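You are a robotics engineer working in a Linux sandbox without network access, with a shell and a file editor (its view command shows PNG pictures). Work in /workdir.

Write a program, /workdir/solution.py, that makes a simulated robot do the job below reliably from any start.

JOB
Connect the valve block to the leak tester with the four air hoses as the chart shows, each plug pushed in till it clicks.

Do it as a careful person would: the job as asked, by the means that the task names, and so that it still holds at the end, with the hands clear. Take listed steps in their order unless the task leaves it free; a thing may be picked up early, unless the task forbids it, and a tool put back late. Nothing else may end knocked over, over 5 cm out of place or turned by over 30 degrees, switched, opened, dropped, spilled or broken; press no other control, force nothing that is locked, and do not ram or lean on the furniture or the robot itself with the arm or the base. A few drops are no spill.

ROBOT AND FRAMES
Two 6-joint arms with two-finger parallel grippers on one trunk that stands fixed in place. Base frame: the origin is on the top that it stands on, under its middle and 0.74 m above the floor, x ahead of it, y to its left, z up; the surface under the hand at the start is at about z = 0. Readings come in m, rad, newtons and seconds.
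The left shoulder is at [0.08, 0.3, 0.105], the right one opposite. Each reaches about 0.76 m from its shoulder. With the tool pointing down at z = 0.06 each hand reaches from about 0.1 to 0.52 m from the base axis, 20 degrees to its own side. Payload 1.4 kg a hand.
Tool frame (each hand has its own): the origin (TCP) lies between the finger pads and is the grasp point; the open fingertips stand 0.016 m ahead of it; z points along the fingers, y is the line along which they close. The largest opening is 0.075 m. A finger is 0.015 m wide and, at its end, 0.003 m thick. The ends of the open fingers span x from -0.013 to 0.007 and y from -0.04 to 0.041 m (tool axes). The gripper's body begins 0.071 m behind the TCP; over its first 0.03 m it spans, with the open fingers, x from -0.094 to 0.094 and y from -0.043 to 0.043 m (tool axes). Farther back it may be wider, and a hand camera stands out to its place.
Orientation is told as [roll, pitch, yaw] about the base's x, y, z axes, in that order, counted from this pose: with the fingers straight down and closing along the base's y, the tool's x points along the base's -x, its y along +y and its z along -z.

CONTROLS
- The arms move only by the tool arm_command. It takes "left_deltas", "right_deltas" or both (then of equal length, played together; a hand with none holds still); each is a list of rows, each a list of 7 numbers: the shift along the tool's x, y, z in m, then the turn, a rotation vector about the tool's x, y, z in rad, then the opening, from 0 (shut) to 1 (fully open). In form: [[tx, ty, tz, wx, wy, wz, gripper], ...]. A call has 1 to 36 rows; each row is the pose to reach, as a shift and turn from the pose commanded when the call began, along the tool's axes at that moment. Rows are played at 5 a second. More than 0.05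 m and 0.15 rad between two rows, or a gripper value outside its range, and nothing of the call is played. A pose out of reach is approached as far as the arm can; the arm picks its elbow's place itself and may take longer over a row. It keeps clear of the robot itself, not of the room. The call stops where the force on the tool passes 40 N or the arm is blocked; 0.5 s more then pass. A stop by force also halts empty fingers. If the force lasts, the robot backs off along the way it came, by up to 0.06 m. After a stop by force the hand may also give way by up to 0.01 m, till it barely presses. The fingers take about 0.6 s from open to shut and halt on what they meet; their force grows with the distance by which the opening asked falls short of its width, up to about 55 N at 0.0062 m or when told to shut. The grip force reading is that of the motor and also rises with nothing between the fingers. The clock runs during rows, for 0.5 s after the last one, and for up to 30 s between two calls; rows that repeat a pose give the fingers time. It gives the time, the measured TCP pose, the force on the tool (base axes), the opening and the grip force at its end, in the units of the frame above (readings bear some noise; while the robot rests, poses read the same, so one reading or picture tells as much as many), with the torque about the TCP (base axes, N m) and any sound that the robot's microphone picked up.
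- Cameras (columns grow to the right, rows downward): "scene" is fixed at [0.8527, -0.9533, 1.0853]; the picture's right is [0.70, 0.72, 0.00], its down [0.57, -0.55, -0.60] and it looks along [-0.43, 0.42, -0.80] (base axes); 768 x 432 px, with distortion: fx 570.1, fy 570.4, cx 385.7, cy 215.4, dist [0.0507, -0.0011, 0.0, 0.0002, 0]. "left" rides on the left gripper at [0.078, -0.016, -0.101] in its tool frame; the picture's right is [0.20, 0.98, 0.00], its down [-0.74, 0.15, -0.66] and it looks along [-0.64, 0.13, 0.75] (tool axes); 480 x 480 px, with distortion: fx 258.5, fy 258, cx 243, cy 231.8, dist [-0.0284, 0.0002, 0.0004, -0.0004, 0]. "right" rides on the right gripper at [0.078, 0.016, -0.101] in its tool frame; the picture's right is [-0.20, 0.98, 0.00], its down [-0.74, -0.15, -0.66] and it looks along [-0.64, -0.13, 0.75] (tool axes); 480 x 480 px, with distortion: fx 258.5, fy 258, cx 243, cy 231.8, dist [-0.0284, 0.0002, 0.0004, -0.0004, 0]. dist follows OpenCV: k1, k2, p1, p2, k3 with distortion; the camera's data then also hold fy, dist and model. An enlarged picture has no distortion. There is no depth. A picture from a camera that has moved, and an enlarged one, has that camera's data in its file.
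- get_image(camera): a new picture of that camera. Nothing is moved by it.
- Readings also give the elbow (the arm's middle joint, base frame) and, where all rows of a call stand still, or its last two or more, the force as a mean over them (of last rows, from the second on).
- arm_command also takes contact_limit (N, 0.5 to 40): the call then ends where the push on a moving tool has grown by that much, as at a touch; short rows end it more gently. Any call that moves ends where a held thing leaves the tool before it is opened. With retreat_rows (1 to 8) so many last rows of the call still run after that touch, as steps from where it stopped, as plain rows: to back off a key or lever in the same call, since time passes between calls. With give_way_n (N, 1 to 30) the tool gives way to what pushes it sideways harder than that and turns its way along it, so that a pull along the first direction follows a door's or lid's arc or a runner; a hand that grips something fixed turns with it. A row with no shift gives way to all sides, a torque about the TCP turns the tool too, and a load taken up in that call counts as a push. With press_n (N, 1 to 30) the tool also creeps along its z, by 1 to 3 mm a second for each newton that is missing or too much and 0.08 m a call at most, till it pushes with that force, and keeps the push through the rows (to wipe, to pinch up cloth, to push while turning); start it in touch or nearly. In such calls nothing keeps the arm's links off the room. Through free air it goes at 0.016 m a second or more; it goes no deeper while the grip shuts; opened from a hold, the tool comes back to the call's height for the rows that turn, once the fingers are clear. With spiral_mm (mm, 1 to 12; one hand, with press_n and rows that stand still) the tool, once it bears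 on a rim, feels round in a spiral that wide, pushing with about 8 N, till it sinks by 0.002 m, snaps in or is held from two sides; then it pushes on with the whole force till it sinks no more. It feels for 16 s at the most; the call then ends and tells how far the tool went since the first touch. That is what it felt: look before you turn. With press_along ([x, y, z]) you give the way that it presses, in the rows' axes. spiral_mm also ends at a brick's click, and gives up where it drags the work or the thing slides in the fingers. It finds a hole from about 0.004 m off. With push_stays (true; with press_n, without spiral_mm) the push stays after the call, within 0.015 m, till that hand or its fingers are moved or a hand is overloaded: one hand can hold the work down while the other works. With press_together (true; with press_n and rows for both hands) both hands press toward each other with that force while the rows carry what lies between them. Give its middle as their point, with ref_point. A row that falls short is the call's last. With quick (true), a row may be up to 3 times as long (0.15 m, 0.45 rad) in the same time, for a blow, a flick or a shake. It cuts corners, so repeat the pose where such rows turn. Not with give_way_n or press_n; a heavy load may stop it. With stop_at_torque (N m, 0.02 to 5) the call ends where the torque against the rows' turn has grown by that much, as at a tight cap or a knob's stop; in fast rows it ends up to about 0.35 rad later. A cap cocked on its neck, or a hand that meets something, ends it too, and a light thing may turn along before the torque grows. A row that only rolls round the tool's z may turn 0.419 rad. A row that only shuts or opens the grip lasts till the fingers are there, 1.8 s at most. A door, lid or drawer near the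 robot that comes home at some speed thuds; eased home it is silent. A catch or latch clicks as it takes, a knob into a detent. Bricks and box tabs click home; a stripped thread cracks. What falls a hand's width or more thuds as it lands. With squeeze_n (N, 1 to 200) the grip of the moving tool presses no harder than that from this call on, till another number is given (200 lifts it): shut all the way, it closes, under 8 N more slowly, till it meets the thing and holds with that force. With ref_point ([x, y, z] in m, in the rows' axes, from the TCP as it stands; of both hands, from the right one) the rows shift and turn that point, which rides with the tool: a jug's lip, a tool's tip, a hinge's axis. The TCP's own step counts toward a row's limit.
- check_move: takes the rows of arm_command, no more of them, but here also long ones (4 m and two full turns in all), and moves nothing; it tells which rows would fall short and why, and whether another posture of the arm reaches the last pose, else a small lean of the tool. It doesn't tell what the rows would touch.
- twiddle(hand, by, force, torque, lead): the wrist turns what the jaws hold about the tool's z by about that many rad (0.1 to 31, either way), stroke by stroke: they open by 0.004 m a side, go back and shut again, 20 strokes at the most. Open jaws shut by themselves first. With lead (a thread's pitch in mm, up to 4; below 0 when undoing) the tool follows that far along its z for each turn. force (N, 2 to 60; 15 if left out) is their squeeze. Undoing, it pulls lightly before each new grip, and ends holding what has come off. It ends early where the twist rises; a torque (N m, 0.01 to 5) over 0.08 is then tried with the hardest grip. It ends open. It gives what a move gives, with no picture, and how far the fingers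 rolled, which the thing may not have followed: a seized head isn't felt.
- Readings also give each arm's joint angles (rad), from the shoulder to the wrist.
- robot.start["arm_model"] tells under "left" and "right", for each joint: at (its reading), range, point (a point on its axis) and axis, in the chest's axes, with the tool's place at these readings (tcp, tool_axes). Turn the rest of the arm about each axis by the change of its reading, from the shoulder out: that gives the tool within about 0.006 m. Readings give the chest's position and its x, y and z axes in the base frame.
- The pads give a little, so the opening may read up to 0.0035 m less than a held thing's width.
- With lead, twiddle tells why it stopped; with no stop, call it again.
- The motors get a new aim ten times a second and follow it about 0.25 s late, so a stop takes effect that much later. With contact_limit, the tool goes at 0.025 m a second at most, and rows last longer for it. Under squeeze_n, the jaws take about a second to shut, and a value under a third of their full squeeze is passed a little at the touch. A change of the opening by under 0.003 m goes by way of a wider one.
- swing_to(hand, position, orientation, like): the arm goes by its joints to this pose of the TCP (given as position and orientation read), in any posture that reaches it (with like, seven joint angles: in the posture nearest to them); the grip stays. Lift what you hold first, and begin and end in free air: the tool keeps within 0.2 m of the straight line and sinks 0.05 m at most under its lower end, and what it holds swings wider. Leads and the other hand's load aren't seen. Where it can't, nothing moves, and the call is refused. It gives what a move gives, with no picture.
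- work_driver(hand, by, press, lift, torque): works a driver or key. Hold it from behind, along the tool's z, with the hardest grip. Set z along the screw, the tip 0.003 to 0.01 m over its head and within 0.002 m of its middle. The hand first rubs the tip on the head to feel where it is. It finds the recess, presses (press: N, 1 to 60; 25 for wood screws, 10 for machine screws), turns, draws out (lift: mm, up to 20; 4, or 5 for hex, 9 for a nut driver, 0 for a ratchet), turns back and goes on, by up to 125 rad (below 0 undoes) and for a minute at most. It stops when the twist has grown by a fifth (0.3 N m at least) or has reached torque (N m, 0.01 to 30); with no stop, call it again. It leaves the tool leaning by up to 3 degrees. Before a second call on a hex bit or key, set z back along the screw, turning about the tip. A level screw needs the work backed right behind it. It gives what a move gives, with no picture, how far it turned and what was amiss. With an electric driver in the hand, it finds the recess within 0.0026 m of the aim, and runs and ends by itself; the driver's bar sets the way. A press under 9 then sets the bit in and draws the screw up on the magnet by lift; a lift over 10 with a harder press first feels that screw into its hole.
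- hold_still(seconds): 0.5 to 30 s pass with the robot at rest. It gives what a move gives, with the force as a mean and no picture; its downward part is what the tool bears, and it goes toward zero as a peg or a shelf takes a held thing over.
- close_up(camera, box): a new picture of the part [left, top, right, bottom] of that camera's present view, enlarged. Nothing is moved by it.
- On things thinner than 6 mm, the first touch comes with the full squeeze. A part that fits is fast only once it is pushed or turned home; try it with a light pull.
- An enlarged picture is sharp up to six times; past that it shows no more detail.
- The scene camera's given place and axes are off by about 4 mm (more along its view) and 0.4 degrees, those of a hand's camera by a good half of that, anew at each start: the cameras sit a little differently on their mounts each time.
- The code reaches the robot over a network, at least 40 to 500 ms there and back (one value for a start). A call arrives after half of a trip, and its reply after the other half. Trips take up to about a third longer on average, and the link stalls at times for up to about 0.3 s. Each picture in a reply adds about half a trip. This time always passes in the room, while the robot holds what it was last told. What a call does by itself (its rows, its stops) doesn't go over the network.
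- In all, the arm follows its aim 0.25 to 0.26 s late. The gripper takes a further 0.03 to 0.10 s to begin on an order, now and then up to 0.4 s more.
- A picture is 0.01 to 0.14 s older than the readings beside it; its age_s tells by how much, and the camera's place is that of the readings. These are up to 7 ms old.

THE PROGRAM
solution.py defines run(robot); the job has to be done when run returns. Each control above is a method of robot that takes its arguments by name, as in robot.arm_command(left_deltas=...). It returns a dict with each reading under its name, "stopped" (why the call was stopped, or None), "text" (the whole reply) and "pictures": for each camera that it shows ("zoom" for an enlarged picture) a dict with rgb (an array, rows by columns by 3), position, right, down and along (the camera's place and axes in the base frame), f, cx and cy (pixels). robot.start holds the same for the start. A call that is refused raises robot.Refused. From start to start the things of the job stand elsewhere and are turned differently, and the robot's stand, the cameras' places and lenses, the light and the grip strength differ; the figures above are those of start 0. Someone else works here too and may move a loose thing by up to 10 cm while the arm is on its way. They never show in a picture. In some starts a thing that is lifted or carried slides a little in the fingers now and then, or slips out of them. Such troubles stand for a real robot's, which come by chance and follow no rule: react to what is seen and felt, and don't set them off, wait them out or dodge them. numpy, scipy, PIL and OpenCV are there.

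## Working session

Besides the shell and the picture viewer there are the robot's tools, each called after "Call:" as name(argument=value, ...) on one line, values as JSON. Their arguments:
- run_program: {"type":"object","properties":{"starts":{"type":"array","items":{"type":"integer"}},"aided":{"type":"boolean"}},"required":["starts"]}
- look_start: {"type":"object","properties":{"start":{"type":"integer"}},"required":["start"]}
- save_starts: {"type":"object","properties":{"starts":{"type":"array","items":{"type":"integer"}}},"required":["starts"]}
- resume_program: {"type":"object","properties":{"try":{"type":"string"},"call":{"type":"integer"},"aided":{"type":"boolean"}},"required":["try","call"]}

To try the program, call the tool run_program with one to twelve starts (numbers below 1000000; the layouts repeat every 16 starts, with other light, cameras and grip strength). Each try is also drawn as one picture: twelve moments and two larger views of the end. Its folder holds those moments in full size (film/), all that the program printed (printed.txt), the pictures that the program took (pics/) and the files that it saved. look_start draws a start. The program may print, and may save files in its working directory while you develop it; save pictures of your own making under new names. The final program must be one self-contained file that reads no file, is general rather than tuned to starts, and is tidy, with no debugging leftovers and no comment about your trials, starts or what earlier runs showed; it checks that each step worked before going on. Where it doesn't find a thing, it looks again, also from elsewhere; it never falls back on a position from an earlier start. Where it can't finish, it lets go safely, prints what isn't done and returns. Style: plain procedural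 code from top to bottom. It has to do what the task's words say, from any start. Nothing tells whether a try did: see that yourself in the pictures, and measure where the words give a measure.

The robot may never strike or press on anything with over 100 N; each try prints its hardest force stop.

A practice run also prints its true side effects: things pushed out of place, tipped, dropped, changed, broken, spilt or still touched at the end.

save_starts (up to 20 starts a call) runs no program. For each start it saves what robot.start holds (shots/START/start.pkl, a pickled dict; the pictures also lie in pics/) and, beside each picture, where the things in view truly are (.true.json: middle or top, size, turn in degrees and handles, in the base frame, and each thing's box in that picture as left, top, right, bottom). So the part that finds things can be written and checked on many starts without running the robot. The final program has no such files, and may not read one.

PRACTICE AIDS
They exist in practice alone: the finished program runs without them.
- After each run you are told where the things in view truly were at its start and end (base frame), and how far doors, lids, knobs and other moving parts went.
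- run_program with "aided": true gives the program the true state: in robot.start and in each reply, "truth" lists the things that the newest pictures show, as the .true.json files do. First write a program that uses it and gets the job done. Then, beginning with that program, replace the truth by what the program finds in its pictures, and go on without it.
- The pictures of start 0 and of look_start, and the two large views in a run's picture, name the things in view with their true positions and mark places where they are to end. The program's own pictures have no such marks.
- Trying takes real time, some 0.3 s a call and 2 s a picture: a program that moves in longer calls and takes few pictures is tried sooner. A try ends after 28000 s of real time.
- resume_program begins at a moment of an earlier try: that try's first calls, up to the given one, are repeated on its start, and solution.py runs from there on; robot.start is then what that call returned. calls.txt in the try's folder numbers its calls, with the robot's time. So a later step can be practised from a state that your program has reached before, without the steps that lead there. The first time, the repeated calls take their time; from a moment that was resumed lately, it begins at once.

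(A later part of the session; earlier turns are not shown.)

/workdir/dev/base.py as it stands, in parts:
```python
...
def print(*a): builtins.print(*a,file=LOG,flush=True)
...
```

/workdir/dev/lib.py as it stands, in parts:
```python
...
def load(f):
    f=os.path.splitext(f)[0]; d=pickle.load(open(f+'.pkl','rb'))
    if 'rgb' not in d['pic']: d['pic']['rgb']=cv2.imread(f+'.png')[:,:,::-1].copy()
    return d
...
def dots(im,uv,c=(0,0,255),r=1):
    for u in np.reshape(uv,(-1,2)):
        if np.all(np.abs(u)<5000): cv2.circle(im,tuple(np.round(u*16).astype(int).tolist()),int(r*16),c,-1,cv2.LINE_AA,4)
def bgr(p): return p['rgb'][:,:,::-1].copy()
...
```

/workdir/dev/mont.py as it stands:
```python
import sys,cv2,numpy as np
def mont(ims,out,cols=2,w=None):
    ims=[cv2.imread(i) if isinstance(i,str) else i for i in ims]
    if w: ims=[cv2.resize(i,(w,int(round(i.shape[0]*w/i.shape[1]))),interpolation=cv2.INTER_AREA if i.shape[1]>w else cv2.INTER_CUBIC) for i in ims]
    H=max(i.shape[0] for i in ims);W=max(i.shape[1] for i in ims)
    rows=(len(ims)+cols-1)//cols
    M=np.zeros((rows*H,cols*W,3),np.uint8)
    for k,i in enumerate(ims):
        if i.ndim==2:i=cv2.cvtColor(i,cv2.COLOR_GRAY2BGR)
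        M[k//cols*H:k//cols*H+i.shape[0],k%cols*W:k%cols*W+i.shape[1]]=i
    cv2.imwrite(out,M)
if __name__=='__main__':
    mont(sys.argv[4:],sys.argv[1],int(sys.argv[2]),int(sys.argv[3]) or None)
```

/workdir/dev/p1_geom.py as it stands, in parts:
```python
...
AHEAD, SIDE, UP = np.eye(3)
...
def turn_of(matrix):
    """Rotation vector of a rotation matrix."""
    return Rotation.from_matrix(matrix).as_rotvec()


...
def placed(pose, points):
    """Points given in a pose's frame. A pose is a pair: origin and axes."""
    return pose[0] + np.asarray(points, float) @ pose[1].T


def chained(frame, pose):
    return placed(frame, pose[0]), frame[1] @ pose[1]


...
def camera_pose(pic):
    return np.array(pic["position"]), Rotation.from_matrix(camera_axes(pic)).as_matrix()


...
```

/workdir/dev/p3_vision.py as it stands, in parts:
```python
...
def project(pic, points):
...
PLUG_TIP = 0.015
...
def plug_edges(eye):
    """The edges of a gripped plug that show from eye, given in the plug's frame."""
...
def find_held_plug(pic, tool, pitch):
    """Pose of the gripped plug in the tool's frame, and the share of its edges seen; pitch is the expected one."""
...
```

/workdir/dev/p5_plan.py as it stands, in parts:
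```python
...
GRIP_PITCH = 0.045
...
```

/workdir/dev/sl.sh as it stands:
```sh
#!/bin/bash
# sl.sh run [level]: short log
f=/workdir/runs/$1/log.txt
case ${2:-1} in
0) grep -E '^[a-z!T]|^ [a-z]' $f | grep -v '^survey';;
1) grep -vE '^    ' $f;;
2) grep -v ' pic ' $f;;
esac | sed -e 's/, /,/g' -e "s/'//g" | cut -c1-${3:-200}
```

```bash
cd /workdir; dev/sl.sh 013_start32 2 230 | sed -n '28,48p'; dev/sl.sh 013_start33 | grep -v '^survey' | awk '/sight_port|bear/{n++; if(n>48) next} {print}' | cut -c1-170;  r=runs/013_start32;  python3 dev/mont.py view/a.png 3 420 $(grep -B1 -E 'sight_port None' $r/log.txt | grep pic | awk -v r=$r '{print r"/"$3".png"}')
```

```text
  gripped_plug tip [31.1,-2.2,12.3] pitch 5.3 ahead 17.0
    #23 t=36.8 (7s) arm_c l n=5 [391.4,101.2,70.8] F [0.1,-0.4,-2.7] op 0.0139 
      nudge miss [-2.0,0.6,2.0] [-0.8,0.3,0.1] dq [-4,-48,-135,178,-14,-3] trail [4,-22,-32,21,-14,-6] q [0.65,0.59,1.28,1.28,1.63,-0.78]
    #24 t=41.1 (13s) arm_c l n=16 [389.7,-230.7,55.9] F [-4.8,5.0,-0.2] op 0.0139 
    travel True
    find_held_plug [16.2,-2.2,11.2] [-1.0,-6.4,0.6] share 0.73
  gripped_plug tip [31.1,-2.1,12.9] pitch 6.4 ahead 17.1
    #26 t=43.6 (4s) arm_c l n=4 [367.8,-240.2,44.1] F [3.0,-3.0,-0.6] op 0.0139 
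      nudge miss [-1.8,1.9,-3.8] [1.0,0.7,0.3] dq [29,-8,98,-93,-21,31] trail [8,-35,11,-26,-22,13] q [0.83,1.04,1.02,0.26,0.85,1.11]
  sight_port None unit [315.0,-182.4,45.0] [0.0,0.0,0.2] roll -59 (true,r,[371.0,-233.0,16.0],90)
    #28 t=45.7 (3s) arm_c l n=2 [361.0,-241.7,46.8] F [4.5,-4.1,-0.7] op 0.0139 
      nudge miss [1.4,0.5,-1.1] [-0.2,-0.1,0.2] dq [10,-34,68,-69,5,12] trail [10,-35,4,-13,18,11] q [0.84,1.01,1.09,0.19,0.86,1.12]
  sight_port None unit [315.0,-182.4,45.0] [0.0,0.0,0.2] roll -59 (true,r,[365.0,-235.0,18.0],90)
    #30 t=47.8 (3s) arm_c l n=2 [350.1,-243.9,47.2] F [4.7,-4.6,-0.3] op 0.0139 
      nudge miss [-1.5,-1.7,-0.7] [-0.1,-0.1,0.0] dq [17,-27,48,-28,10,10] trail [6,-36,2,-6,14,7] q [0.86,0.98,1.14,0.16,0.87,1.13]
  sight_port None unit [315.0,-182.4,45.0] [0.0,0.0,0.2] roll -59 (true,r,[354.0,-237.0,18.0],90)
    #32 t=50.3 (4s) arm_c l n=4 [380.9,-240.3,50.1] F [-5.8,5.0,0.1] op 0.0139 
      nudge miss [1.3,1.8,2.2] [0.3,-0.5,0.1] dq [-45,91,-203,143,-27,-49] trail [-6,27,-20,6,-29,-9] q [0.81,1.07,0.94,0.3,0.84,1.08]
 plug_in False
    #33 t=52.4 (4s) arm_c l n=5 [380.1,-237.8,100.4] F [-0.4,-0.1,-1.6] op 0.0139 
      nudge miss [-0.8,2.5,0.3] [-0.2,0.1,-0.2] dq [-3,-51,-102,154,-7,-2] trail [-3,-23,-46,30,-22,-7] q [0.81,1.02,0.83,0.45,0.84,1.08]
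locate_units True [316.9,-297.0,45.0] [0.0,0.0,-0.0] [-1.2,3.4,-7.2]
learn_wiring [(tester,0,red),(tester,1,green),(tester,2,blue),(tester,3,yellow),(valve,0,blue),(valve,1,red),(valve,2,yellow),(valve,3,green)] [22.0,-666.0,115.0]
plan_step (((valve,0,blue),plug in),right,cost 0.32 op 0.034,blue [371.0,-504.9] 268 deg 0.90 b0.00,R(h,p,r)=[258.0,3.0,5.0],-> roll -10)
  sight blue [371.5,-512.3] 270 deg 0.94 b0.00 (true,b,[369.0,-513.0,8.0],90)
  sight blue [371.7,-509.8] 270 deg 0.94 b0.00 (true,b,[369.0,-513.0,8.0],90)
  sight blue [372.9,-506.7] 270 deg 0.94 b0.00 (true,b,[369.0,-513.0,8.0],90)
  grip_on_bench True 0.0138 dz [9.5,-2.5,4.9] F [1.1,0.5,10.1]
 take True
  gripped_plug tip [33.2,-1.8,13.7] pitch 0.5 ahead 20.3
  gripped_plug tip [33.6,-2.0,12.9] pitch 0.1 ahead 20.4
  sight_port [25.8,8.7,-4.2] unit [312.9,-422.9,45.9] [-3.3,1.9,2.1] roll -5 (true,b,[366.0,-476.0,41.0],87)
  sight_port [9.4,1.9,-1.1] unit [313.2,-422.6,46.4] [-3.3,1.4,2.2] roll -5 (true,b,[350.0,-483.0,43.0],88)
  sight_port [4.9,-0.5,0.2] unit [313.4,-422.2,46.1] [-3.2,1.4,2.1] roll -5 (true,b,[345.0,-485.0,45.0],88)
 line_up True
  bear 4 True [7.3,0.4,2.3] clicks 0
  sight_port [-8.7,0.3,1.3] unit [310.4,-421.5,46.3] [-3.0,2.3,1.9] roll -5 (true,b,[332.0,-484.0,46.0],87)
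  bear 8 True [10.3,-2.2,2.5] clicks 0
  sight_port [-10.0,0.3,1.2] unit [309.7,-420.8,46.4] [-2.9,2.5,1.8] roll -5 (true,b,[330.0,-484.0,46.0],88)
  bear 12 True [12.7,-0.2,2.1] clicks 0
  sight_port [-10.9,0.3,1.2] unit [308.7,-420.5,46.5] [-2.8,2.8,1.7] roll -5 (true,b,[329.0,-484.0,46.0],88)
  bear 16 True [17.8,0.4,0.7] clicks 1
  sight_port [-15.0,0.3,1.2] unit [307.5,-420.4,46.4] [-2.7,3.2,1.7] roll -5 (true,b,[325.0,-484.0,45.0],89)
  bear 0 True [0.3,-0.1,-2.2] clicks 1
  sight_port [-15.0,0.3,1.1] unit [311.7,-421.0,45.7] [-3.0,2.3,2.0] roll -5 (true,b,[325.0,-484.0,45.0],89)
  bear -6 True [-5.1,-0.3,-0.5] clicks 1
  sight_port [-15.0,0.3,1.1] unit [315.1,-419.9,45.3] [-3.0,1.6,2.5] roll -5 (true,b,[325.0,-484.0,45.0],89)
  bear 0 True [-1.2,0.9,0.1] clicks 1
 push_home True
 plug_in True
do_step True t=82 real=144 call=49
plan_step (((valve,2,yellow),plug in),right,cost 0.99 op 0.041,yellow [413.2,-620.3] 274 deg 0.89 b0.00,R(h,p,r)=[249.0,3.0,0.0],-> roll -40)
  sight yellow [413.7,-625.4] 276 deg 0.93 b0.00 (true,y,[412.0,-628.0,8.0],90)
  sight yellow [413.0,-624.3] 276 deg 0.95 b0.00 (true,y,[412.0,-628.0,8.0],90)
  grip_on_bench True 0.0141 dz [-3.2,3.9,3.4] F [1.7,-1.1,3.4]
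 take True
  gripped_plug tip [34.4,-0.8,4.7] pitch -2.9 ahead 17.2
  gripped_plug tip [33.6,-1.6,7.0] pitch -0.4 ahead 17.3
  sight_port [19.3,5.7,-7.7] unit [321.9,-415.7,56.1] [-3.0,0.7,2.1] roll -45 (true,y,[360.0,-388.0,38.0],88)
  sight_port [7.5,0.1,0.6] unit [322.3,-415.4,56.6] [-3.1,0.9,2.1] roll -45 (true,y,[348.0,-393.0,46.0],89)
  sight_port None unit [322.3,-415.4,56.6] [-3.1,0.9,2.1] roll -45 (true,y,[344.0,-393.0,44.0],90)
 line_up False
  gripped_plug tip [33.7,-1.5,6.2] pitch -1.8 ahead 17.1
  sight_port [24.0,2.4,1.2] unit [322.0,-415.3,56.8] [-3.0,0.7,2.1] roll -45 (true,y,[365.0,-391.0,47.0],89)
  sight_port None unit [322.0,-415.3,56.8] [-3.0,0.7,2.1] roll -45 (true,y,[350.0,-392.0,46.0],88)
 line_up False
  gripped_plug tip [33.6,-1.7,7.2] pitch -0.4 ahead 17.3
  sight_port [24.2,3.3,0.3] unit [320.4,-416.8,57.1] [-2.9,1.0,1.7] roll -45 (true,y,[365.0,-390.0,45.0],89)
  sight_port [6.8,1.1,0.1] unit [321.2,-417.0,56.2] [-2.9,0.9,1.8] roll -45 (true,y,[347.0,-392.0,44.0],90)
  sight_port None unit [321.2,-417.0,56.2] [-2.9,0.9,1.8] roll -45 (true,y,[344.0,-394.0,46.0],90)
 line_up False
  gripped_plug tip [33.7,-1.6,6.1] pitch -1.8 ahead 17.1
  sight_port [21.7,-0.4,-1.4] unit [322.1,-415.5,56.5] [-3.0,0.8,2.1] roll -45 (true,y,[362.0,-394.0,45.0],89)
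  sight_port None unit [322.1,-415.5,56.5] [-3.0,0.8,2.1] roll -45 (true,y,[347.0,-394.0,47.0],89)
 line_up False
  gripped_plug tip [33.6,-1.7,7.1] pitch -0.4 ahead 17.3
  sight_port [23.2,-0.3,-0.1] unit [321.2,-415.5,57.1] [-2.9,1.0,2.1] roll -45 (true,y,[364.0,-391.0,45.0],90)
  sight_port [7.3,-0.3,0.2] unit [322.1,-415.1,56.2] [-2.9,0.8,2.1] roll -45 (true,y,[348.0,-392.0,46.0],89)
  sight_port None unit [322.1,-415.1,56.2] [-2.9,0.8,2.1] roll -45 (true,y,[346.0,-391.0,45.0],90)
 line_up False
  gripped_plug tip [33.6,-1.8,7.1] pitch -0.4 ahead 17.3
  sight_port [20.8,0.9,-0.2] unit [321.1,-417.2,56.9] [-3.0,0.9,1.8] roll -45 (true,y,[361.0,-393.0,45.0],90)
  sight_port [9.5,0.5,1.4] unit [321.3,-416.9,56.1] [-3.0,0.8,1.8] roll -45 (true,y,[350.0,-394.0,47.0],89)
  sight_port None unit [321.3,-416.9,56.1] [-3.0,0.8,1.8] roll -45 (true,y,[345.0,-393.0,44.0],90)
 line_up False
 plug_in False
 lay_down None
 put_back None
do_step False t=201 real=386 call=112
plan_step (((valve,3,green),plug in),right,cost 0.92 op 0.036,green [534.8,-576.7] 276 deg 0.90 b0.00,R(h,p,r)=[261.0,3.0,-15.0],-> roll -20)
  sight green [536.8,-581.1] 279 deg 0.97 b0.00 (true,g,[534.0,-585.0,8.0],90)
  sight green [536.5,-580.0] 276 deg 0.94 b0.00 (true,g,[534.0,-585.0,8.0],90)
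  grip_on_bench True 0.0148 dz [0.3,-1.2,0.3] F [-1.3,0.3,3.2]
 take True
  gripped_plug tip [26.6,-1.9,11.4] pitch -0.7 ahead 12.9
  gripped_plug tip [27.6,-1.9,10.2] pitch -0.6 ahead 13.1
  sight_port [20.2,3.5,-2.2] unit [322.1,-419.1,53.2] [-2.9,0.3,2.4] roll -17 (true,g,[362.0,-344.0,42.0],88)
  sight_port [9.2,0.4,0.5] unit [323.0,-418.8,53.9] [-3.1,0.4,2.4] roll -17 (true,g,[351.0,-346.0,44.0],88)
  sight_port [5.5,0.6,-1.1] unit [321.2,-420.1,53.8] [-3.0,0.5,2.0] roll -17 (true,g,[347.0,-346.0,42.0],88)
  sight_port [5.0,0.5,0.4] unit [321.1,-420.6,53.8] [-3.0,0.6,2.1] roll -17 (true,g,[346.0,-347.0,44.0],88)
 line_up True
  bear 4 True [7.9,3.1,5.1] clicks 1
  sight_port [-3.2,0.3,0.7] unit [319.1,-419.9,53.3] [-3.0,1.3,2.0] roll -17 (true,g,[338.0,-347.0,45.0],86)
  bear 8 True [10.7,3.4,5.4] clicks 1
  sight_port [-3.5,0.5,0.7] unit [318.2,-419.7,53.2] [-2.9,1.5,2.0] roll -17 (true,g,[338.0,-347.0,45.0],86)
  bear 12 True [12.1,2.8,3.3] clicks 1
  sight_port None unit [318.2,-419.7,53.2] [-2.9,1.5,2.0] roll -17 (true,g,[329.0,-346.0,46.0],89)
  bear 0 True [-0.9,-1.1,-0.4] clicks 1
  sight_port None unit [318.2,-419.7,53.2] [-2.9,1.5,2.0] roll -17 (true,g,[329.0,-346.0,46.0],89)
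 push_home False
  gripped_plug tip [17.3,2.5,7.5] pitch 24.3 ahead -2.3
 plug_in False
 lay_down None
 put_back None
do_step False t=275 real=504 call=151
```

View /workdir/view/a.png

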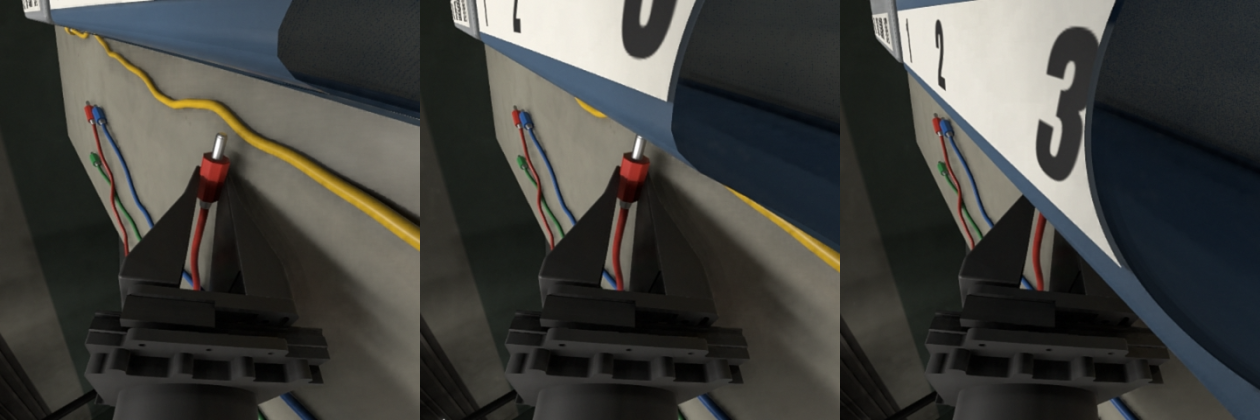

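```bash
cd /workdir; r=runs/013_start33; grep -B1 -E 'sight_port|find_held' $r/log.txt | grep pic | awk '{printf $3" "}'; echo; dev/sl.sh 013_start33 2 200 | tail -52 | head -34; L=($(grep -B1 -E 'sight_port None' $r/log.txt | grep pic | awk -v r=$r '{print r"/"$3".png"}')); Z=($(ls $r/*_rz.png)); python3 dev/mont.py view/a.png 3 420 ${L[0]} ${L[-1]} ${Z[-1]} ${Z[-2]} ${Z[3]} ${Z[2]}
```

```text
011_rz 012_rz 013_r 014_r 015_r 016_r 017_r 018_r 019_r 020_r 021_r 027_rz 028_rz 029_r 030_r 031_r 032_rz 033_r 034_r 035_rz 036_r 037_r 038_r 039_rz 040_r 041_r 042_rz 043_r 044_r 045_r 046_rz 047_r 048_r 049_r 055_rz 056_rz 057_r 058_r 059_r 060_r 061_r 062_r 063_r 064_r 065_rz 
    travel True
    find_held_plug [12.6,-1.8,10.4] [-2.9,0.6,-0.4] share 0.43
  gripped_plug tip [27.6,-1.9,10.2] pitch -0.6 ahead 13.1
    #126 t=234.1 (6s) arm_c r n=3 [366.4,-341.5,56.7] F [3.5,-0.7,0.5] op 0.0147 
      nudge miss [0.0,-3.5,2.3] [-0.7,0.0,-0.1] dq [14,-73,126,-68,19,17] trail [15,-26,8,-16,10,19] q [0.03,0.33,1.75,1.07,1.89,0.03]
  sight_port [20.2,3.5,-2.2] unit [322.1,-419.1,53.2] [-2.9,0.3,2.4] roll -17 (true,g,[362.0,-344.0,42.0],88)
    #128 t=237.6 (3s) arm_c r n=3 [355.9,-342.4,59.5] F [2.8,-0.3,-0.1] op 0.0147 
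      nudge miss [1.4,0.9,0.8] [0.1,-0.2,0.8] dq [22,-51,65,-21,36,-38] trail [11,-23,8,-12,11,-12] q [0.05,0.28,1.81,1.04,1.93,-0.01]
  sight_port [9.2,0.4,0.5] unit [323.0,-418.8,53.9] [-3.1,0.4,2.4] roll -17 (true,g,[351.0,-346.0,44.0],88)
    #130 t=239.9 (2s) arm_c r n=2 [351.8,-344.3,57.8] F [3.0,-0.1,0.1] op 0.0147 
      nudge miss [0.5,-1.2,-1.3] [0.1,0.0,-0.5] dq [-7,-3,13,2,2,13] trail [-2,-28,10,9,12,16] q [0.05,0.28,1.82,1.05,1.93,0.01]
  sight_port [5.5,0.6,-1.1] unit [321.2,-420.1,53.8] [-3.0,0.5,2.0] roll -17 (true,g,[347.0,-346.0,42.0],88)
    #132 t=242.2 (2s) arm_c r n=2 [351.3,-344.5,59.4] F [3.8,0.3,-0.3] op 0.0147 
      nudge miss [2.2,0.2,0.4] [0.0,-0.2,-0.0] dq [-1,-4,-1,4,-1,-3] trail [-2,-33,18,9,11,-13] q [0.05,0.27,1.82,1.05,1.93,0.01]
  sight_port [5.0,0.5,0.4] unit [321.1,-420.6,53.8] [-3.0,0.6,2.1] roll -17 (true,g,[346.0,-347.0,44.0],88)
 line_up True
    #134 t=244.9 (2s) arm_c r n=4 [343.5,-345.0,59.9] F [3.5,1.6,-0.1] op 0.0147 
      nudge miss [0.6,0.4,0.8] [-0.1,-0.8,-0.1] dq [0,-34,40,-14,0,0] trail [-4,-23,12,-2,9,-16] q [0.05,0.23,1.87,1.03,1.93,0.01]
    #135 t=246.3 (2s) arm_c r n=2 [340.4,-344.8,60.2] F [7.9,3.1,5.1] op 0.0147 
  bear 4 True [7.9,3.1,5.1] clicks 1
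  sight_port [-3.2,0.3,0.7] unit [319.1,-419.9,53.3] [-3.0,1.3,2.0] roll -17 (true,g,[338.0,-347.0,45.0],86)
    #137 t=248.6 (2s) arm_c r n=2 [339.2,-344.2,59.7] F [10.7,3.4,5.4] op 0.0147 
  bear 8 True [10.7,3.4,5.4] clicks 1
  sight_port [-3.5,0.5,0.7] unit [318.2,-419.7,53.2] [-2.9,1.5,2.0] roll -17 (true,g,[338.0,-347.0,45.0],86)
    #139 t=251.0 (2s) arm_c r n=2 [330.0,-343.7,60.2] F [12.1,2.8,3.3] op 0.0147 
  bear 12 True [12.1,2.8,3.3] clicks 1
  sight_port None unit [318.2,-419.7,53.2] [-2.9,1.5,2.0] roll -17 (true,g,[329.0,-346.0,46.0],89)
    #141 t=254.6 (2s) arm_c r n=4 [333.5,-343.8,60.2] F [-0.9,-1.1,-0.4] op 0.0147 
  bear 0 True [-0.9,-1.1,-0.4] clicks 1
  sight_port None unit [318.2,-419.7,53.2] [-2.9,1.5,2.0] roll -17 (true,g,[329.0,-346.0,46.0],89)
 push_home False
    #143 t=258.7 (4s) arm_c r n=6 [338.2,-344.5,55.3] F [-11.5,1.5,-2.7] op 0.0147 
      nudge miss [-37.0,-1.1,-2.0] [-0.3,9.4,0.1] dq [-4,184,-174,172,0,-4] trail [-3,16,-51,-107,15,-12] q [0.05,0.39,1.73,1.21,1.92,0.01]
    find_held_plug [3.6,2.3,1.4] [3.0,-24.3,1.2] share 0.43
```

View /workdir/view/a.png

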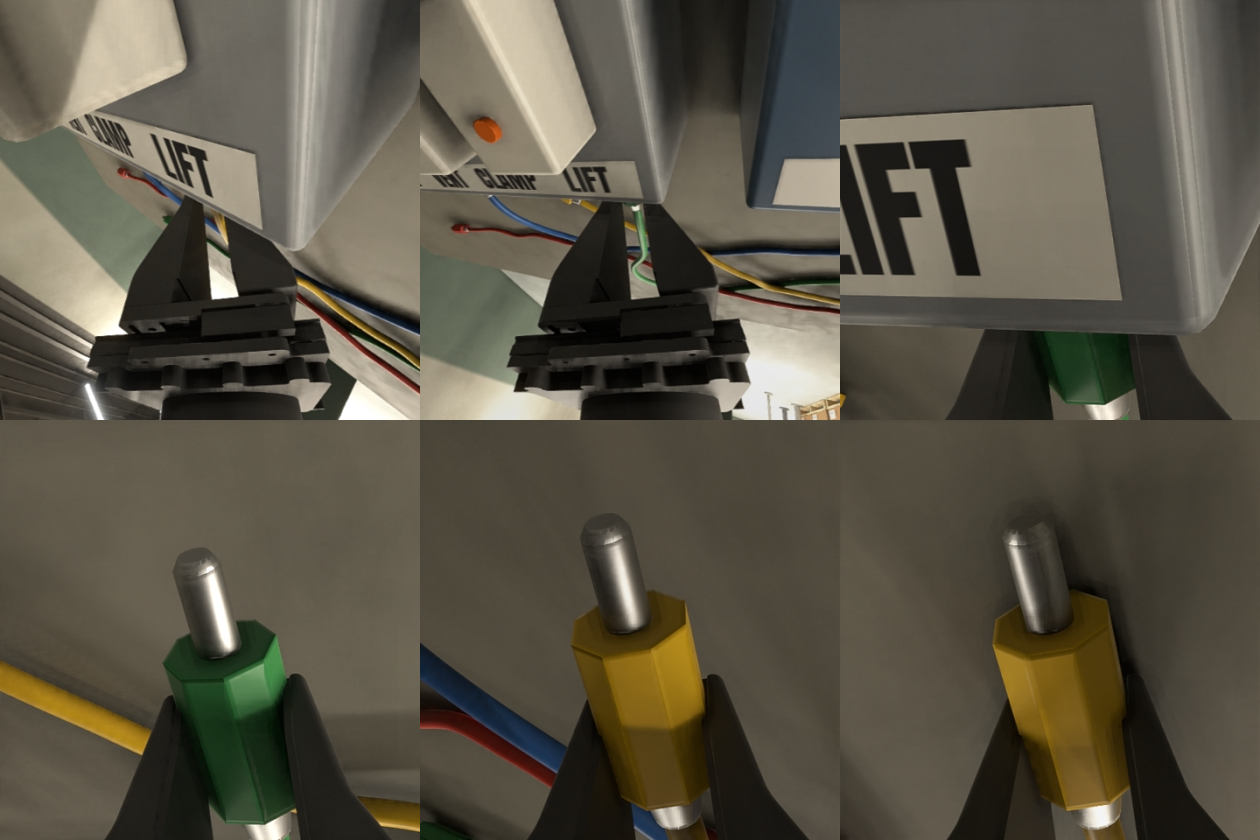

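```bash
cd /workdir/dev; cat > t26.py <<'E'
from lib import *
ims=[]
for f in sys.argv[1:]:
    d=load('../runs/'+f); pic=d['pic']; h='right' if f.endswith('rz') else 'left'
    tool=chained(camera_pose(pic),d['mount'][h]); plug,share=find_held_plug(pic,tool,-GRIP_PITCH)
    edges=plug_edges(tool[1].T @ (pic["position"] - tool[0]) - [0.015, 0, 0.008])
    im=(np.sqrt(bgr(pic)/255)*255).astype(np.uint8); dots(im,project(pic,placed(chained(tool,plug),edges[0])),(255,0,255),1.2); ims.append(im[60:440,100:400])
    print(f,mm(placed(plug,AHEAD*PLUG_TIP)),deg(plug[1]),round(share,2))
mont(ims,'../view/a.png',3,450)
E
cat >> lib.py <<'E'

def mm(v): return (np.asarray(v)*1000).round(1).tolist()
def deg(R): return np.degrees(turn_of(R)).round(1).tolist()
E
python3 t26.py 013_start33/012_rz 013_start33/027_rz 013_start33/028_rz 013_start33/032_rz 013_start33/056_rz 013_start32/012_lz
```

```text
013_start33/012_rz [33.6, -2.0, 12.9] [2.1, -0.1, -0.2] 0.81
013_start33/027_rz [34.4, -0.8, 4.7] [-0.5, 2.9, 1.3] 0.75
013_start33/028_rz [33.6, -1.6, 7.0] [0.4, 0.4, 0.5] 0.86
013_start33/032_rz [33.7, -1.5, 6.2] [0.4, 1.8, 0.6] 0.86
013_start33/056_rz [27.6, -1.9, 10.2] [-2.9, 0.6, -0.4] 0.43
013_start32/012_lz [31.1, -2.1, 12.9] [-1.0, -6.4, 0.6] 0.73
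```

View /workdir/view/a.png

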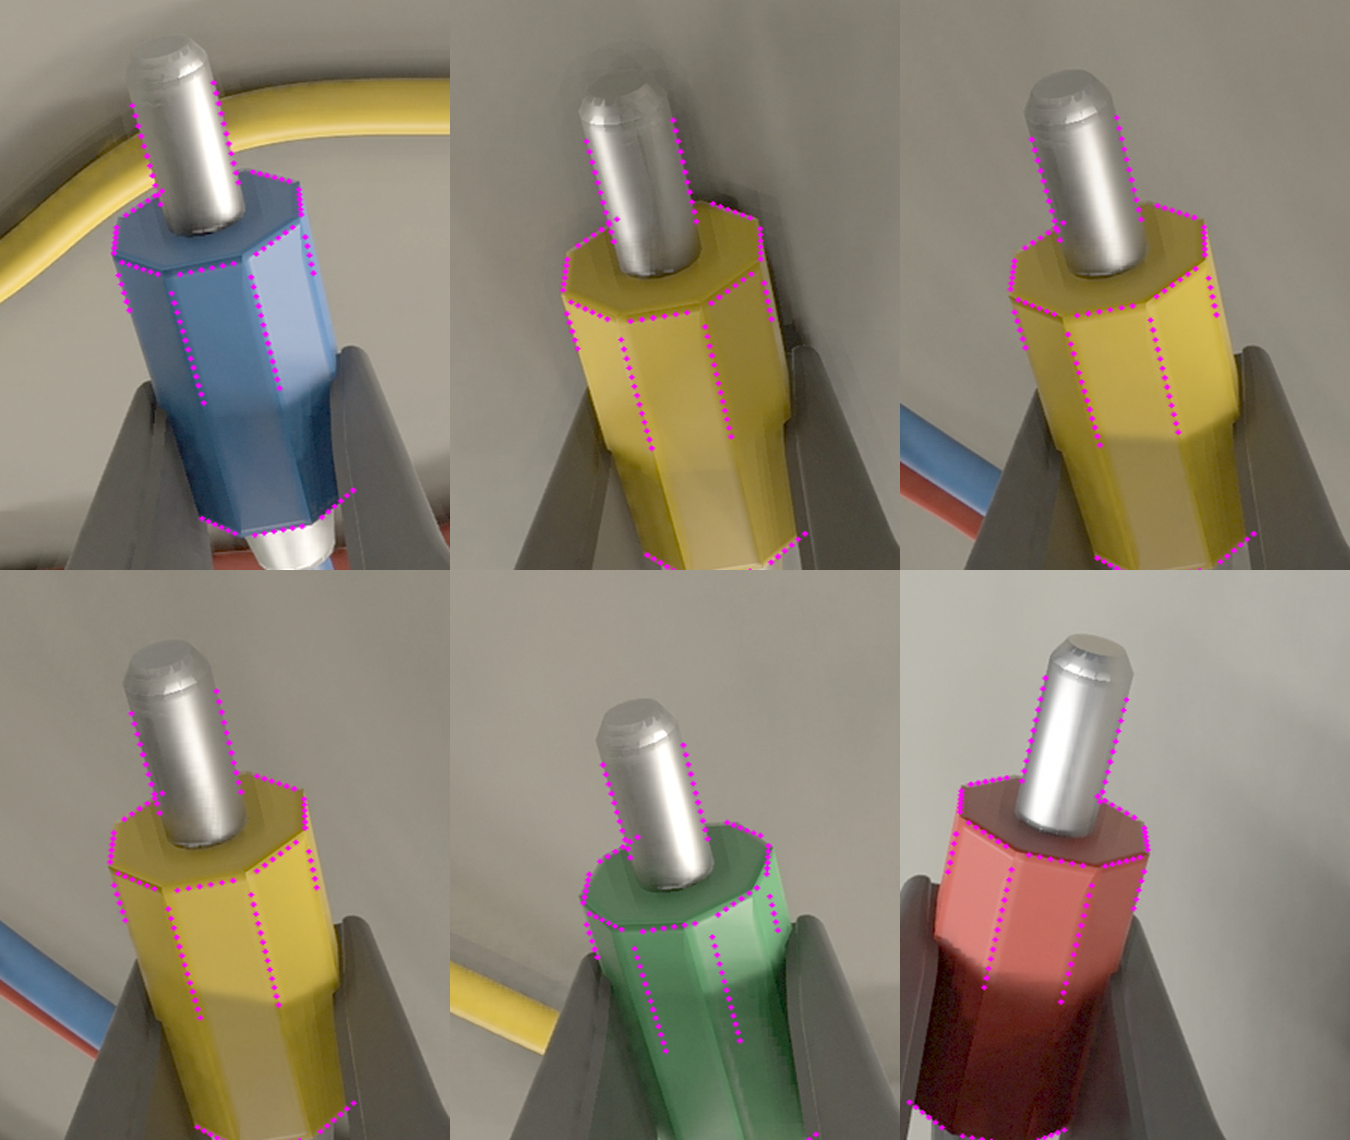

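```bash
cd /workdir/dev; wc -l p*.py dbg.py x.py; cat p1_geom.py p2_motion.py
```

```text
   93 p0_labels.py
  200 p1_geom.py
  137 p2_motion.py
  315 p3_vision.py
  114 p4_scene.py
  208 p5_plan.py
  361 p6_job.py
   63 plug.py
   63 dbg.py
    1 x.py
 1555 total
"""Connect the valve block to the leak tester with four air hoses, as the chart shows.

A hand plugs in with its camera over the label strip of the unit. A plug that cannot be taken in the grip
needed for that is first laid down somewhere handier, by whichever hand reaches it.
"""
import itertools

import cv2
import numpy as np
from scipy.spatial.transform import Rotation

# ---------------------------------------------------------------- geometry

AHEAD, SIDE, UP = np.eye(3)
TOOL_DOWN = np.diag([-1.0, 1.0, -1.0])

PORT_STEP = 0.046       # between the ports of a unit; from one unit to the other it is twice that
PORT_HEIGHT = 0.045
PORT_PLACES = PORT_STEP * np.array([-1.5, -0.5, 0.5, 1.5])
PORTS = {"valve": ["FILL", "VENT", "CLAMP", "LIFT"], "tester": ["1", "2", "3", "4"]}
UNIT_PLACES = {"valve": -2.5 * PORT_STEP, "tester": 2.5 * PORT_STEP}

# What each unit fills, as low and high corners in its frame: from the middle of its ports, x out of its face.
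UNIT_BOXES = {
    "valve": [((-0.11, -0.1, -0.05), (0.0, 0.1, 0.037)),
              ((-0.105, -0.085, 0.0), (-0.028, 0.085, 0.06)),
              ((-0.105, -0.085, 0.0), (-0.073, 0.085, 0.086))],
    "tester": [((-0.11, -0.1, -0.05), (0.0, 0.1, 0.037)),
               ((-0.11, -0.018, 0.0), (-0.09, 0.018, 0.204)),
               ((-0.11, -0.022, 0.153), (-0.036, 0.022, 0.204))],
}


def unit(v):
    return np.asarray(v, float) / max(np.linalg.norm(v), 1e-12)


def wrap(angle):
    return (angle + np.pi) % (2 * np.pi) - np.pi


def level(heading):
    """Level unit vectors with these headings."""
    return np.stack([np.cos(heading), np.sin(heading), np.zeros_like(heading, float)], -1)


def heading_of(v):
    return np.arctan2(v[..., 1], v[..., 0])


def turn(vector):
    """Rotation matrix of a rotation vector."""
    return cv2.Rodrigues(np.asarray(vector, float))[0]


def turn_of(matrix):
    """Rotation vector of a rotation matrix."""
    return Rotation.from_matrix(matrix).as_rotvec()


def turns(axis, angles):
    """Rotation matrices about one axis."""
    cross, angles = np.cross(np.eye(3), axis), np.asarray(angles, float)[..., None, None]
    return np.eye(3) + np.sin(angles) * cross + (1 - np.cos(angles)) * cross @ cross


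def applied(matrices, vectors):
    return (matrices @ np.asarray(vectors, float)[..., None])[..., 0]


def placed(pose, points):
    """Points given in a pose's frame. A pose is a pair: origin and axes."""
    return pose[0] + np.asarray(points, float) @ pose[1].T


def chained(frame, pose):
    return placed(frame, pose[0]), frame[1] @ pose[1]


def relative(pose, frame):
    """The pose as seen from the frame."""
    return frame[1].T @ (pose[0] - frame[0]), frame[1].T @ pose[1]


def combinations(*values):
    """One array for each list of values, which together run through all their combinations."""
    return [grid.ravel() for grid in np.meshgrid(*values, indexing="ij")]


def camera_axes(pic):
    return np.array([pic["right"], pic["down"], pic["along"]]).T


def camera_pose(pic):
    return np.array(pic["position"]), Rotation.from_matrix(camera_axes(pic)).as_matrix()


def tool_axes(heading, pitch=0.0, roll=0.0):
    """Tool over a level line: camera side toward heading, fingers pitched that way, then rolled about the line."""
    return turns(UP, np.asarray(heading) - np.pi) @ turns(AHEAD, roll) @ turns(SIDE, pitch) @ TOOL_DOWN


# ---------------------------------------------------------------- arm model

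JOINTS = [0, 1, 3, 4, 5, 6]
UPRIGHT = np.array([0, 0, 0, 0, np.pi / 2, 0])      # joint angles with the arm and the tool straight up
LIMIT_MARGIN = 0.015
STRAIGHTEST_ELBOW = 0.55
ELBOW_RESERVE = np.array([0, 0, 0.12, 0, 0, 0])     # left out of plans, for corrections


def arm_model(start, hand):
    given = start["arm_model"][hand]
    chest = np.array(start["chest position"])
    low, high = np.array(given["range"])[JOINTS].T
    arm = {"at": np.array(given["at"])[JOINTS], "low": low + LIMIT_MARGIN, "high": high - LIMIT_MARGIN,
           "points": np.array(given["point"])[JOINTS] + chest,
           "axes": np.array([unit(given["axis"][j]) for j in JOINTS]),
           "tcp": np.array(given["tcp"]) + chest, "camera": [0.078, 0.016 if hand == "right" else -0.016, -0.101],
           "tool": Rotation.from_matrix(np.array(given["tool_axes"]).T).as_matrix()}
    arm["low"][2] = STRAIGHTEST_ELBOW
    arm["tcp"], arm["tool"], arm["points"], arm["axes"] = forward(arm, UPRIGHT)
    arm["at"] = UPRIGHT
    return arm


def forward(arm, q):
    """TCP, tool axes, and a point on and the axis of each joint, for one or many sets of joint angles."""
    q = np.asarray(q, float)
    R, shift = np.broadcast_to(np.eye(3), q.shape[:-1] + (3, 3)), np.zeros(3)
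    points, axes = [], []
    for k, (point, axis) in enumerate(zip(arm["points"], arm["axes"])):
        points.append(R @ point + shift)
        axes.append(R @ axis)
        R = R @ turns(axis, q[..., k] - arm["at"][k])
        shift = points[-1] - R @ point
    return R @ arm["tcp"] + shift, R @ arm["tool"], np.stack(points, -2), np.stack(axes, -2)


def inverse(arm, position, R):
    """Joint angles for one or many poses, limits aside. Out of reach, the elbow comes out straight."""
    base, shoulder, elbow, pitch_joint, yaw_joint, roll_joint = arm["points"]
    wrist_up = np.r_[roll_joint[:2], yaw_joint[2]]
    R = R @ arm["tool"].T
    wrist = position - R @ (arm["tcp"] - wrist_up) - base
    azimuth = heading_of(wrist)
    R = turns(UP, -azimuth) @ R
    pitch = np.arctan2(R[..., 0, 2], R[..., 2, 2]) % (2 * np.pi)
    yaw, roll = -np.arcsin(np.clip(R[..., 1, 2], -1, 1)), np.arctan2(R[..., 1, 0], R[..., 1, 1])
    upper, fore, hand, offset = [v[2] + 1j * v[0] for v in (elbow - shoulder, pitch_joint - elbow,
                                                           wrist_up - pitch_joint, shoulder - base)]
    reach = wrist[..., 2] + 1j * np.hypot(wrist[..., 0], wrist[..., 1]) - offset - hand * np.exp(1j * pitch)
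    cosine = (np.abs(reach) ** 2 - abs(upper) ** 2 - abs(fore) ** 2) / (2 * abs(upper * fore))
    bend = np.arccos(np.clip(cosine, -1, 1)) - np.angle(fore / upper)
    lean = np.angle(reach / (upper + fore * np.exp(1j * bend)))
    signs = np.sign(arm["axes"][range(6), [2, 1, 1, 1, 0, 2]])
    return UPRIGHT + signs * np.stack([azimuth, lean, bend, pitch - lean - bend, yaw, roll], -1)


def slack(arm, q):
    """By how much the joint nearest to a limit stays inside it."""
    return np.minimum(q - arm["low"], arm["high"] - q).min(-1)


def fingertip_drop(R, opening):
    """How far the lowest corner of the fingers' ends lies below the TCP."""
    return np.maximum(-0.006 * R[..., 2, 0], 0.004 * R[..., 2, 0]) + (opening / 2 + 0.002) * np.abs(R[..., 2, 1]) \
        - 0.016 * R[..., 2, 2]


def arm_spheres(arm, q, opening):
    """Centres and radii of spheres that cover the arm."""
    tcp, tool, points, axes = forward(arm, q)
    half, hand = opening / 2, [arm["camera"] + [0.019], [0.04, 0, -0.118, 0.018], [-0.044, 0, -0.13, 0.035]]
    for side in (-1, 1):
        hand += [[0.001, side * half, 0.011, 0.005], [-0.001, side * (half + 0.002), -0.005, 0.007],
                 [-0.002, side * (half + 0.005), -0.02, 0.008], [-0.028, side * (half + 0.005), -0.024, 0.008]]
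        hand += [[x, side * (half + 0.019), z, 0.011] for x, z in
                 ((-0.004, -0.042), (-0.004, -0.062), (-0.045, -0.05), (-0.085, -0.065))]
        hand += [[x, side * 0.03, -0.088, 0.016] for x in (-0.008, -0.045, -0.08)]
    hand = np.array(hand)
    shoulder, elbow, pitch_joint, yaw_joint = (points[..., k:k + 1, :] for k in (1, 2, 3, 4))
    centres = [tcp[..., None, :] + hand[:, :3] @ np.swapaxes(tool, -1, -2),
               shoulder + (elbow - shoulder) * np.linspace(0.3, 1, 8)[:, None],
               elbow + (pitch_joint - elbow) * np.linspace(0.15, 1, 7)[:, None],
               yaw_joint + axes[..., 4:5, :] * np.array([[-0.04], [0.0], [0.04]])]
    return np.concatenate(centres, -2), np.r_[hand[:, 3], [0.06] * 8, [0.05] * 7, [0.04] * 3]


def clearance(arm, q, opening, boxes):
    """Least distance of the arm from the boxes (frame, low corner, high corner) and, fingers aside, the bench."""
    centres, radii = arm_spheres(arm, q, opening)
    least = np.min((centres[..., 2] - radii)[..., radii > 0.0075], axis=-1)
    for frame, low, high in boxes:
        local = (centres - frame[0]) @ frame[1]
        outside = np.maximum(np.maximum(low - local, local - high), 0)
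        least = np.minimum(least, np.min(np.linalg.norm(outside, axis=-1) - radii, axis=-1))
    return least


# ---------------------------------------------------------------- motion

HANDS = ("left", "right")
FULL_OPENING = 0.075
JOINT_STIFFNESS = np.array([80.0, 80.0, 80.0, 10.0, 10.0, 10.0])
JOINT_PLAY = np.array([0.008, 0.024, 0.015, 0.018, 0.016, 0.020])   # how far friction lets each joint trail
PARKED = np.array([0, -0.55, 1.95, 1.45, np.pi / 2, 0])


def make_bot(robot):
    """The robot, its newest reading, what each hand was last told, and what is known of the bench."""
    start = robot.start
    poses = {hand: read_pose(start, hand) for hand in HANDS}
    return {"robot": robot, "reading": start, "clicks": 0, "pose": poses, "aim": dict(poses),
            "row": None, "chart": None, "done": {}, "scene shift": np.zeros(3),
            "arm": {hand: arm_model(start, hand) for hand in HANDS},
            "mount": {hand: relative(poses[hand], camera_pose(start["pictures"][hand])) for hand in HANDS},
            "opening": {hand: FULL_OPENING for hand in HANDS},
            "lag": {hand: np.array([-JOINT_PLAY, JOINT_PLAY]) for hand in HANDS}}


def read_pose(reading, hand):
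    R = Rotation.from_euler("xyz", reading[hand + "_orientation"]).as_matrix() @ TOOL_DOWN
    return np.array(reading[hand + "_position"]), R


def call(bot, control, **arguments):
    reply = getattr(bot["robot"], control)(**arguments)
    if "right_position" in reply:
        bot["reading"], bot["pose"] = reply, {hand: read_pose(reply, hand) for hand in HANDS}
    heard = [line for line in reply["text"].splitlines() if line.startswith("heard")]
    bot["clicks"] += any("snap" in line or "click" in line for line in heard)
    return reply


def reset_aim(bot, hand):
    """Make the commanded pose known again: the rows of arm_command count from it."""
    bot["aim"][hand] = position, R = bot["pose"][hand]
    try:
        call(bot, "swing_to", hand=hand, position=position.tolist(), like=bot["reading"][hand + "_joint angles"],
             orientation=Rotation.from_matrix(R @ TOOL_DOWN).as_euler("xyz").tolist())
    except bot["robot"].Refused:
        pass


def play(bot, hand, poses, opening=None):
    """Command the poses, one a row. Returns whether all of them were played."""
    if opening is not None:
        bot["opening"][hand] = opening
    grip = float(np.clip(bot["opening"][hand] / FULL_OPENING, 0, 1))
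    for first in range(0, len(poses), 36):
        part = poses[first:first + 36]
        origin, axes = bot["aim"][hand]
        rows = [[*(axes.T @ (p - origin)).tolist(), *turn_of(axes.T @ R).tolist(), grip] for p, R in part]
        reply = call(bot, "arm_command", **{hand + "_deltas": rows})
        if reply["stopped"] or "out of reach" in reply["text"]:
            reset_aim(bot, hand)
            return False
        bot["aim"][hand] = part[-1]
    return True


def play_joints(bot, hand, route, opening=None):
    """Go through the joint angles, in rows short enough to be accepted."""
    arm = bot["arm"][hand]
    q0, poses = inverse(arm, *bot["aim"][hand]), [bot["aim"][hand]]
    for q1 in np.clip(route, arm["low"] - ELBOW_RESERVE, arm["high"]):
        for count in range(1, 100):
            rows = [forward(arm, q0 + (q1 - q0) * s)[:2] for s in np.arange(1, count + 1) / count]
            if all(np.linalg.norm(a[0] - b[0]) < 0.048 and np.trace(a[1].T @ b[1]) > 1 + 2 * np.cos(0.145)
                   for a, b in zip(poses[-1:] + rows, rows)):
                break
        q0, poses = q1, poses + rows
    return play(bot, hand, poses[1:], opening)


def straight_route(arm, start, goal, step):
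    """Joint angles along the straight line from one pose to another."""
    spin = turn_of(goal[1] @ start[1].T)
    count = int(max(1, np.ceil(np.linalg.norm(goal[0] - start[0]) / step), np.ceil(np.linalg.norm(spin) / 0.13)))
    return [inverse(arm, start[0] + (goal[0] - start[0]) * s, turn(spin * s) @ start[1])
            for s in np.arange(1, count + 1) / count]


def set_opening(bot, hand, opening):
    play(bot, hand, [bot["aim"][hand]], opening)
    return bot["reading"][hand + "_opening"]


def nudge(bot, hand, position, R, step=0.01, learn=True):
    """Short straight move to a pose as it is read. Each joint is led by as much as it was last seen to trail."""
    arm, lag = bot["arm"][hand], bot["lag"][hand]
    now = inverse(arm, *bot["pose"][hand])
    lead = inverse(arm, *bot["aim"][hand]) - now
    route = straight_route(arm, bot["pose"][hand], (position, R), step)
    change = route[-1] - now
    moving, way = np.abs(change) > 0.0015, (change > 0).astype(int)
    lead = np.where(moving, lag[way, range(6)], lead)
    done = play_joints(bot, hand, [q + lead for q in route + route[-1:]])
    if done and learn:
        trail = inverse(arm, *bot["aim"][hand]) - inverse(arm, *bot["pose"][hand])
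        usual = (2 * way - 1) * JOINT_PLAY
        lag[way[moving], np.flatnonzero(moving)] = np.clip(trail, usual - JOINT_PLAY, usual + JOINT_PLAY)[moving]
    return done


def lean(arm, q, point, force):
    """Joint angles to command so that the soft arm, resting at q, pushes with that force at that point."""
    _, _, points, axes = forward(arm, q)
    return q + np.cross(axes, point - points) @ force / JOINT_STIFFNESS


def travel(bot, hand, goal, opening=None):
    """Go to these joint angles through free air, by the shortest of many routes that keeps off everything."""
    arm, random = bot["arm"][hand], np.random.default_rng(0)
    start, daring = inverse(arm, *bot["aim"][hand]), np.linspace(0, 1, 240)[:, None, None]
    shares = (1 - daring) * [[1 / 3], [2 / 3]] + daring * np.sort(random.uniform(size=(240, 2, 6)), axis=1)
    detours = daring * random.uniform([-0.2, -0.8, -0.5, -0.3, 0, 0], [0.2, 0.1, 0.4, 0.3, 0, 0], (240, 2, 6))
    vias = np.clip(start + (goal - start) * shares + detours, arm["low"], arm["high"])
    corners = np.concatenate([start + 0 * daring, vias, goal + 0 * daring], axis=1)
    q = np.array([np.interp(np.linspace(0, 3, 28), range(4), weights) for weights in np.eye(4)]).T @ corners
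    tcp = forward(arm, q)[0]
    clear = clearance(arm, q, max(opening or 0, bot["opening"][hand], PLUG_WIDTH), obstacles(bot))
    clear = np.minimum(clear, tcp[..., 2] - 0.04)
    wanted = np.minimum(0.035, np.minimum(*[clear[0, k] + 0.25 * np.linalg.norm(tcp - tcp[0, k], axis=-1)
                                            for k in (0, -1)]))
    length = np.linalg.norm(np.diff(tcp, axis=1), axis=-1).sum(1) + 0.1 * np.abs(np.diff(q, axis=1)).max(-1).sum(1)
    best = np.argmin(length + 30 * np.maximum(wanted - clear, 0).max(1))
    if clear[best].min() < min(0, *clear[0, [0, -1]]) - 0.003:
        return False
    return play_joints(bot, hand, corners[best, 1:], opening)


def park(bot, hand):
    return np.abs(inverse(bot["arm"][hand], *bot["aim"][hand]) - PARKED).max() < 0.05 or travel(bot, hand, PARKED)
```

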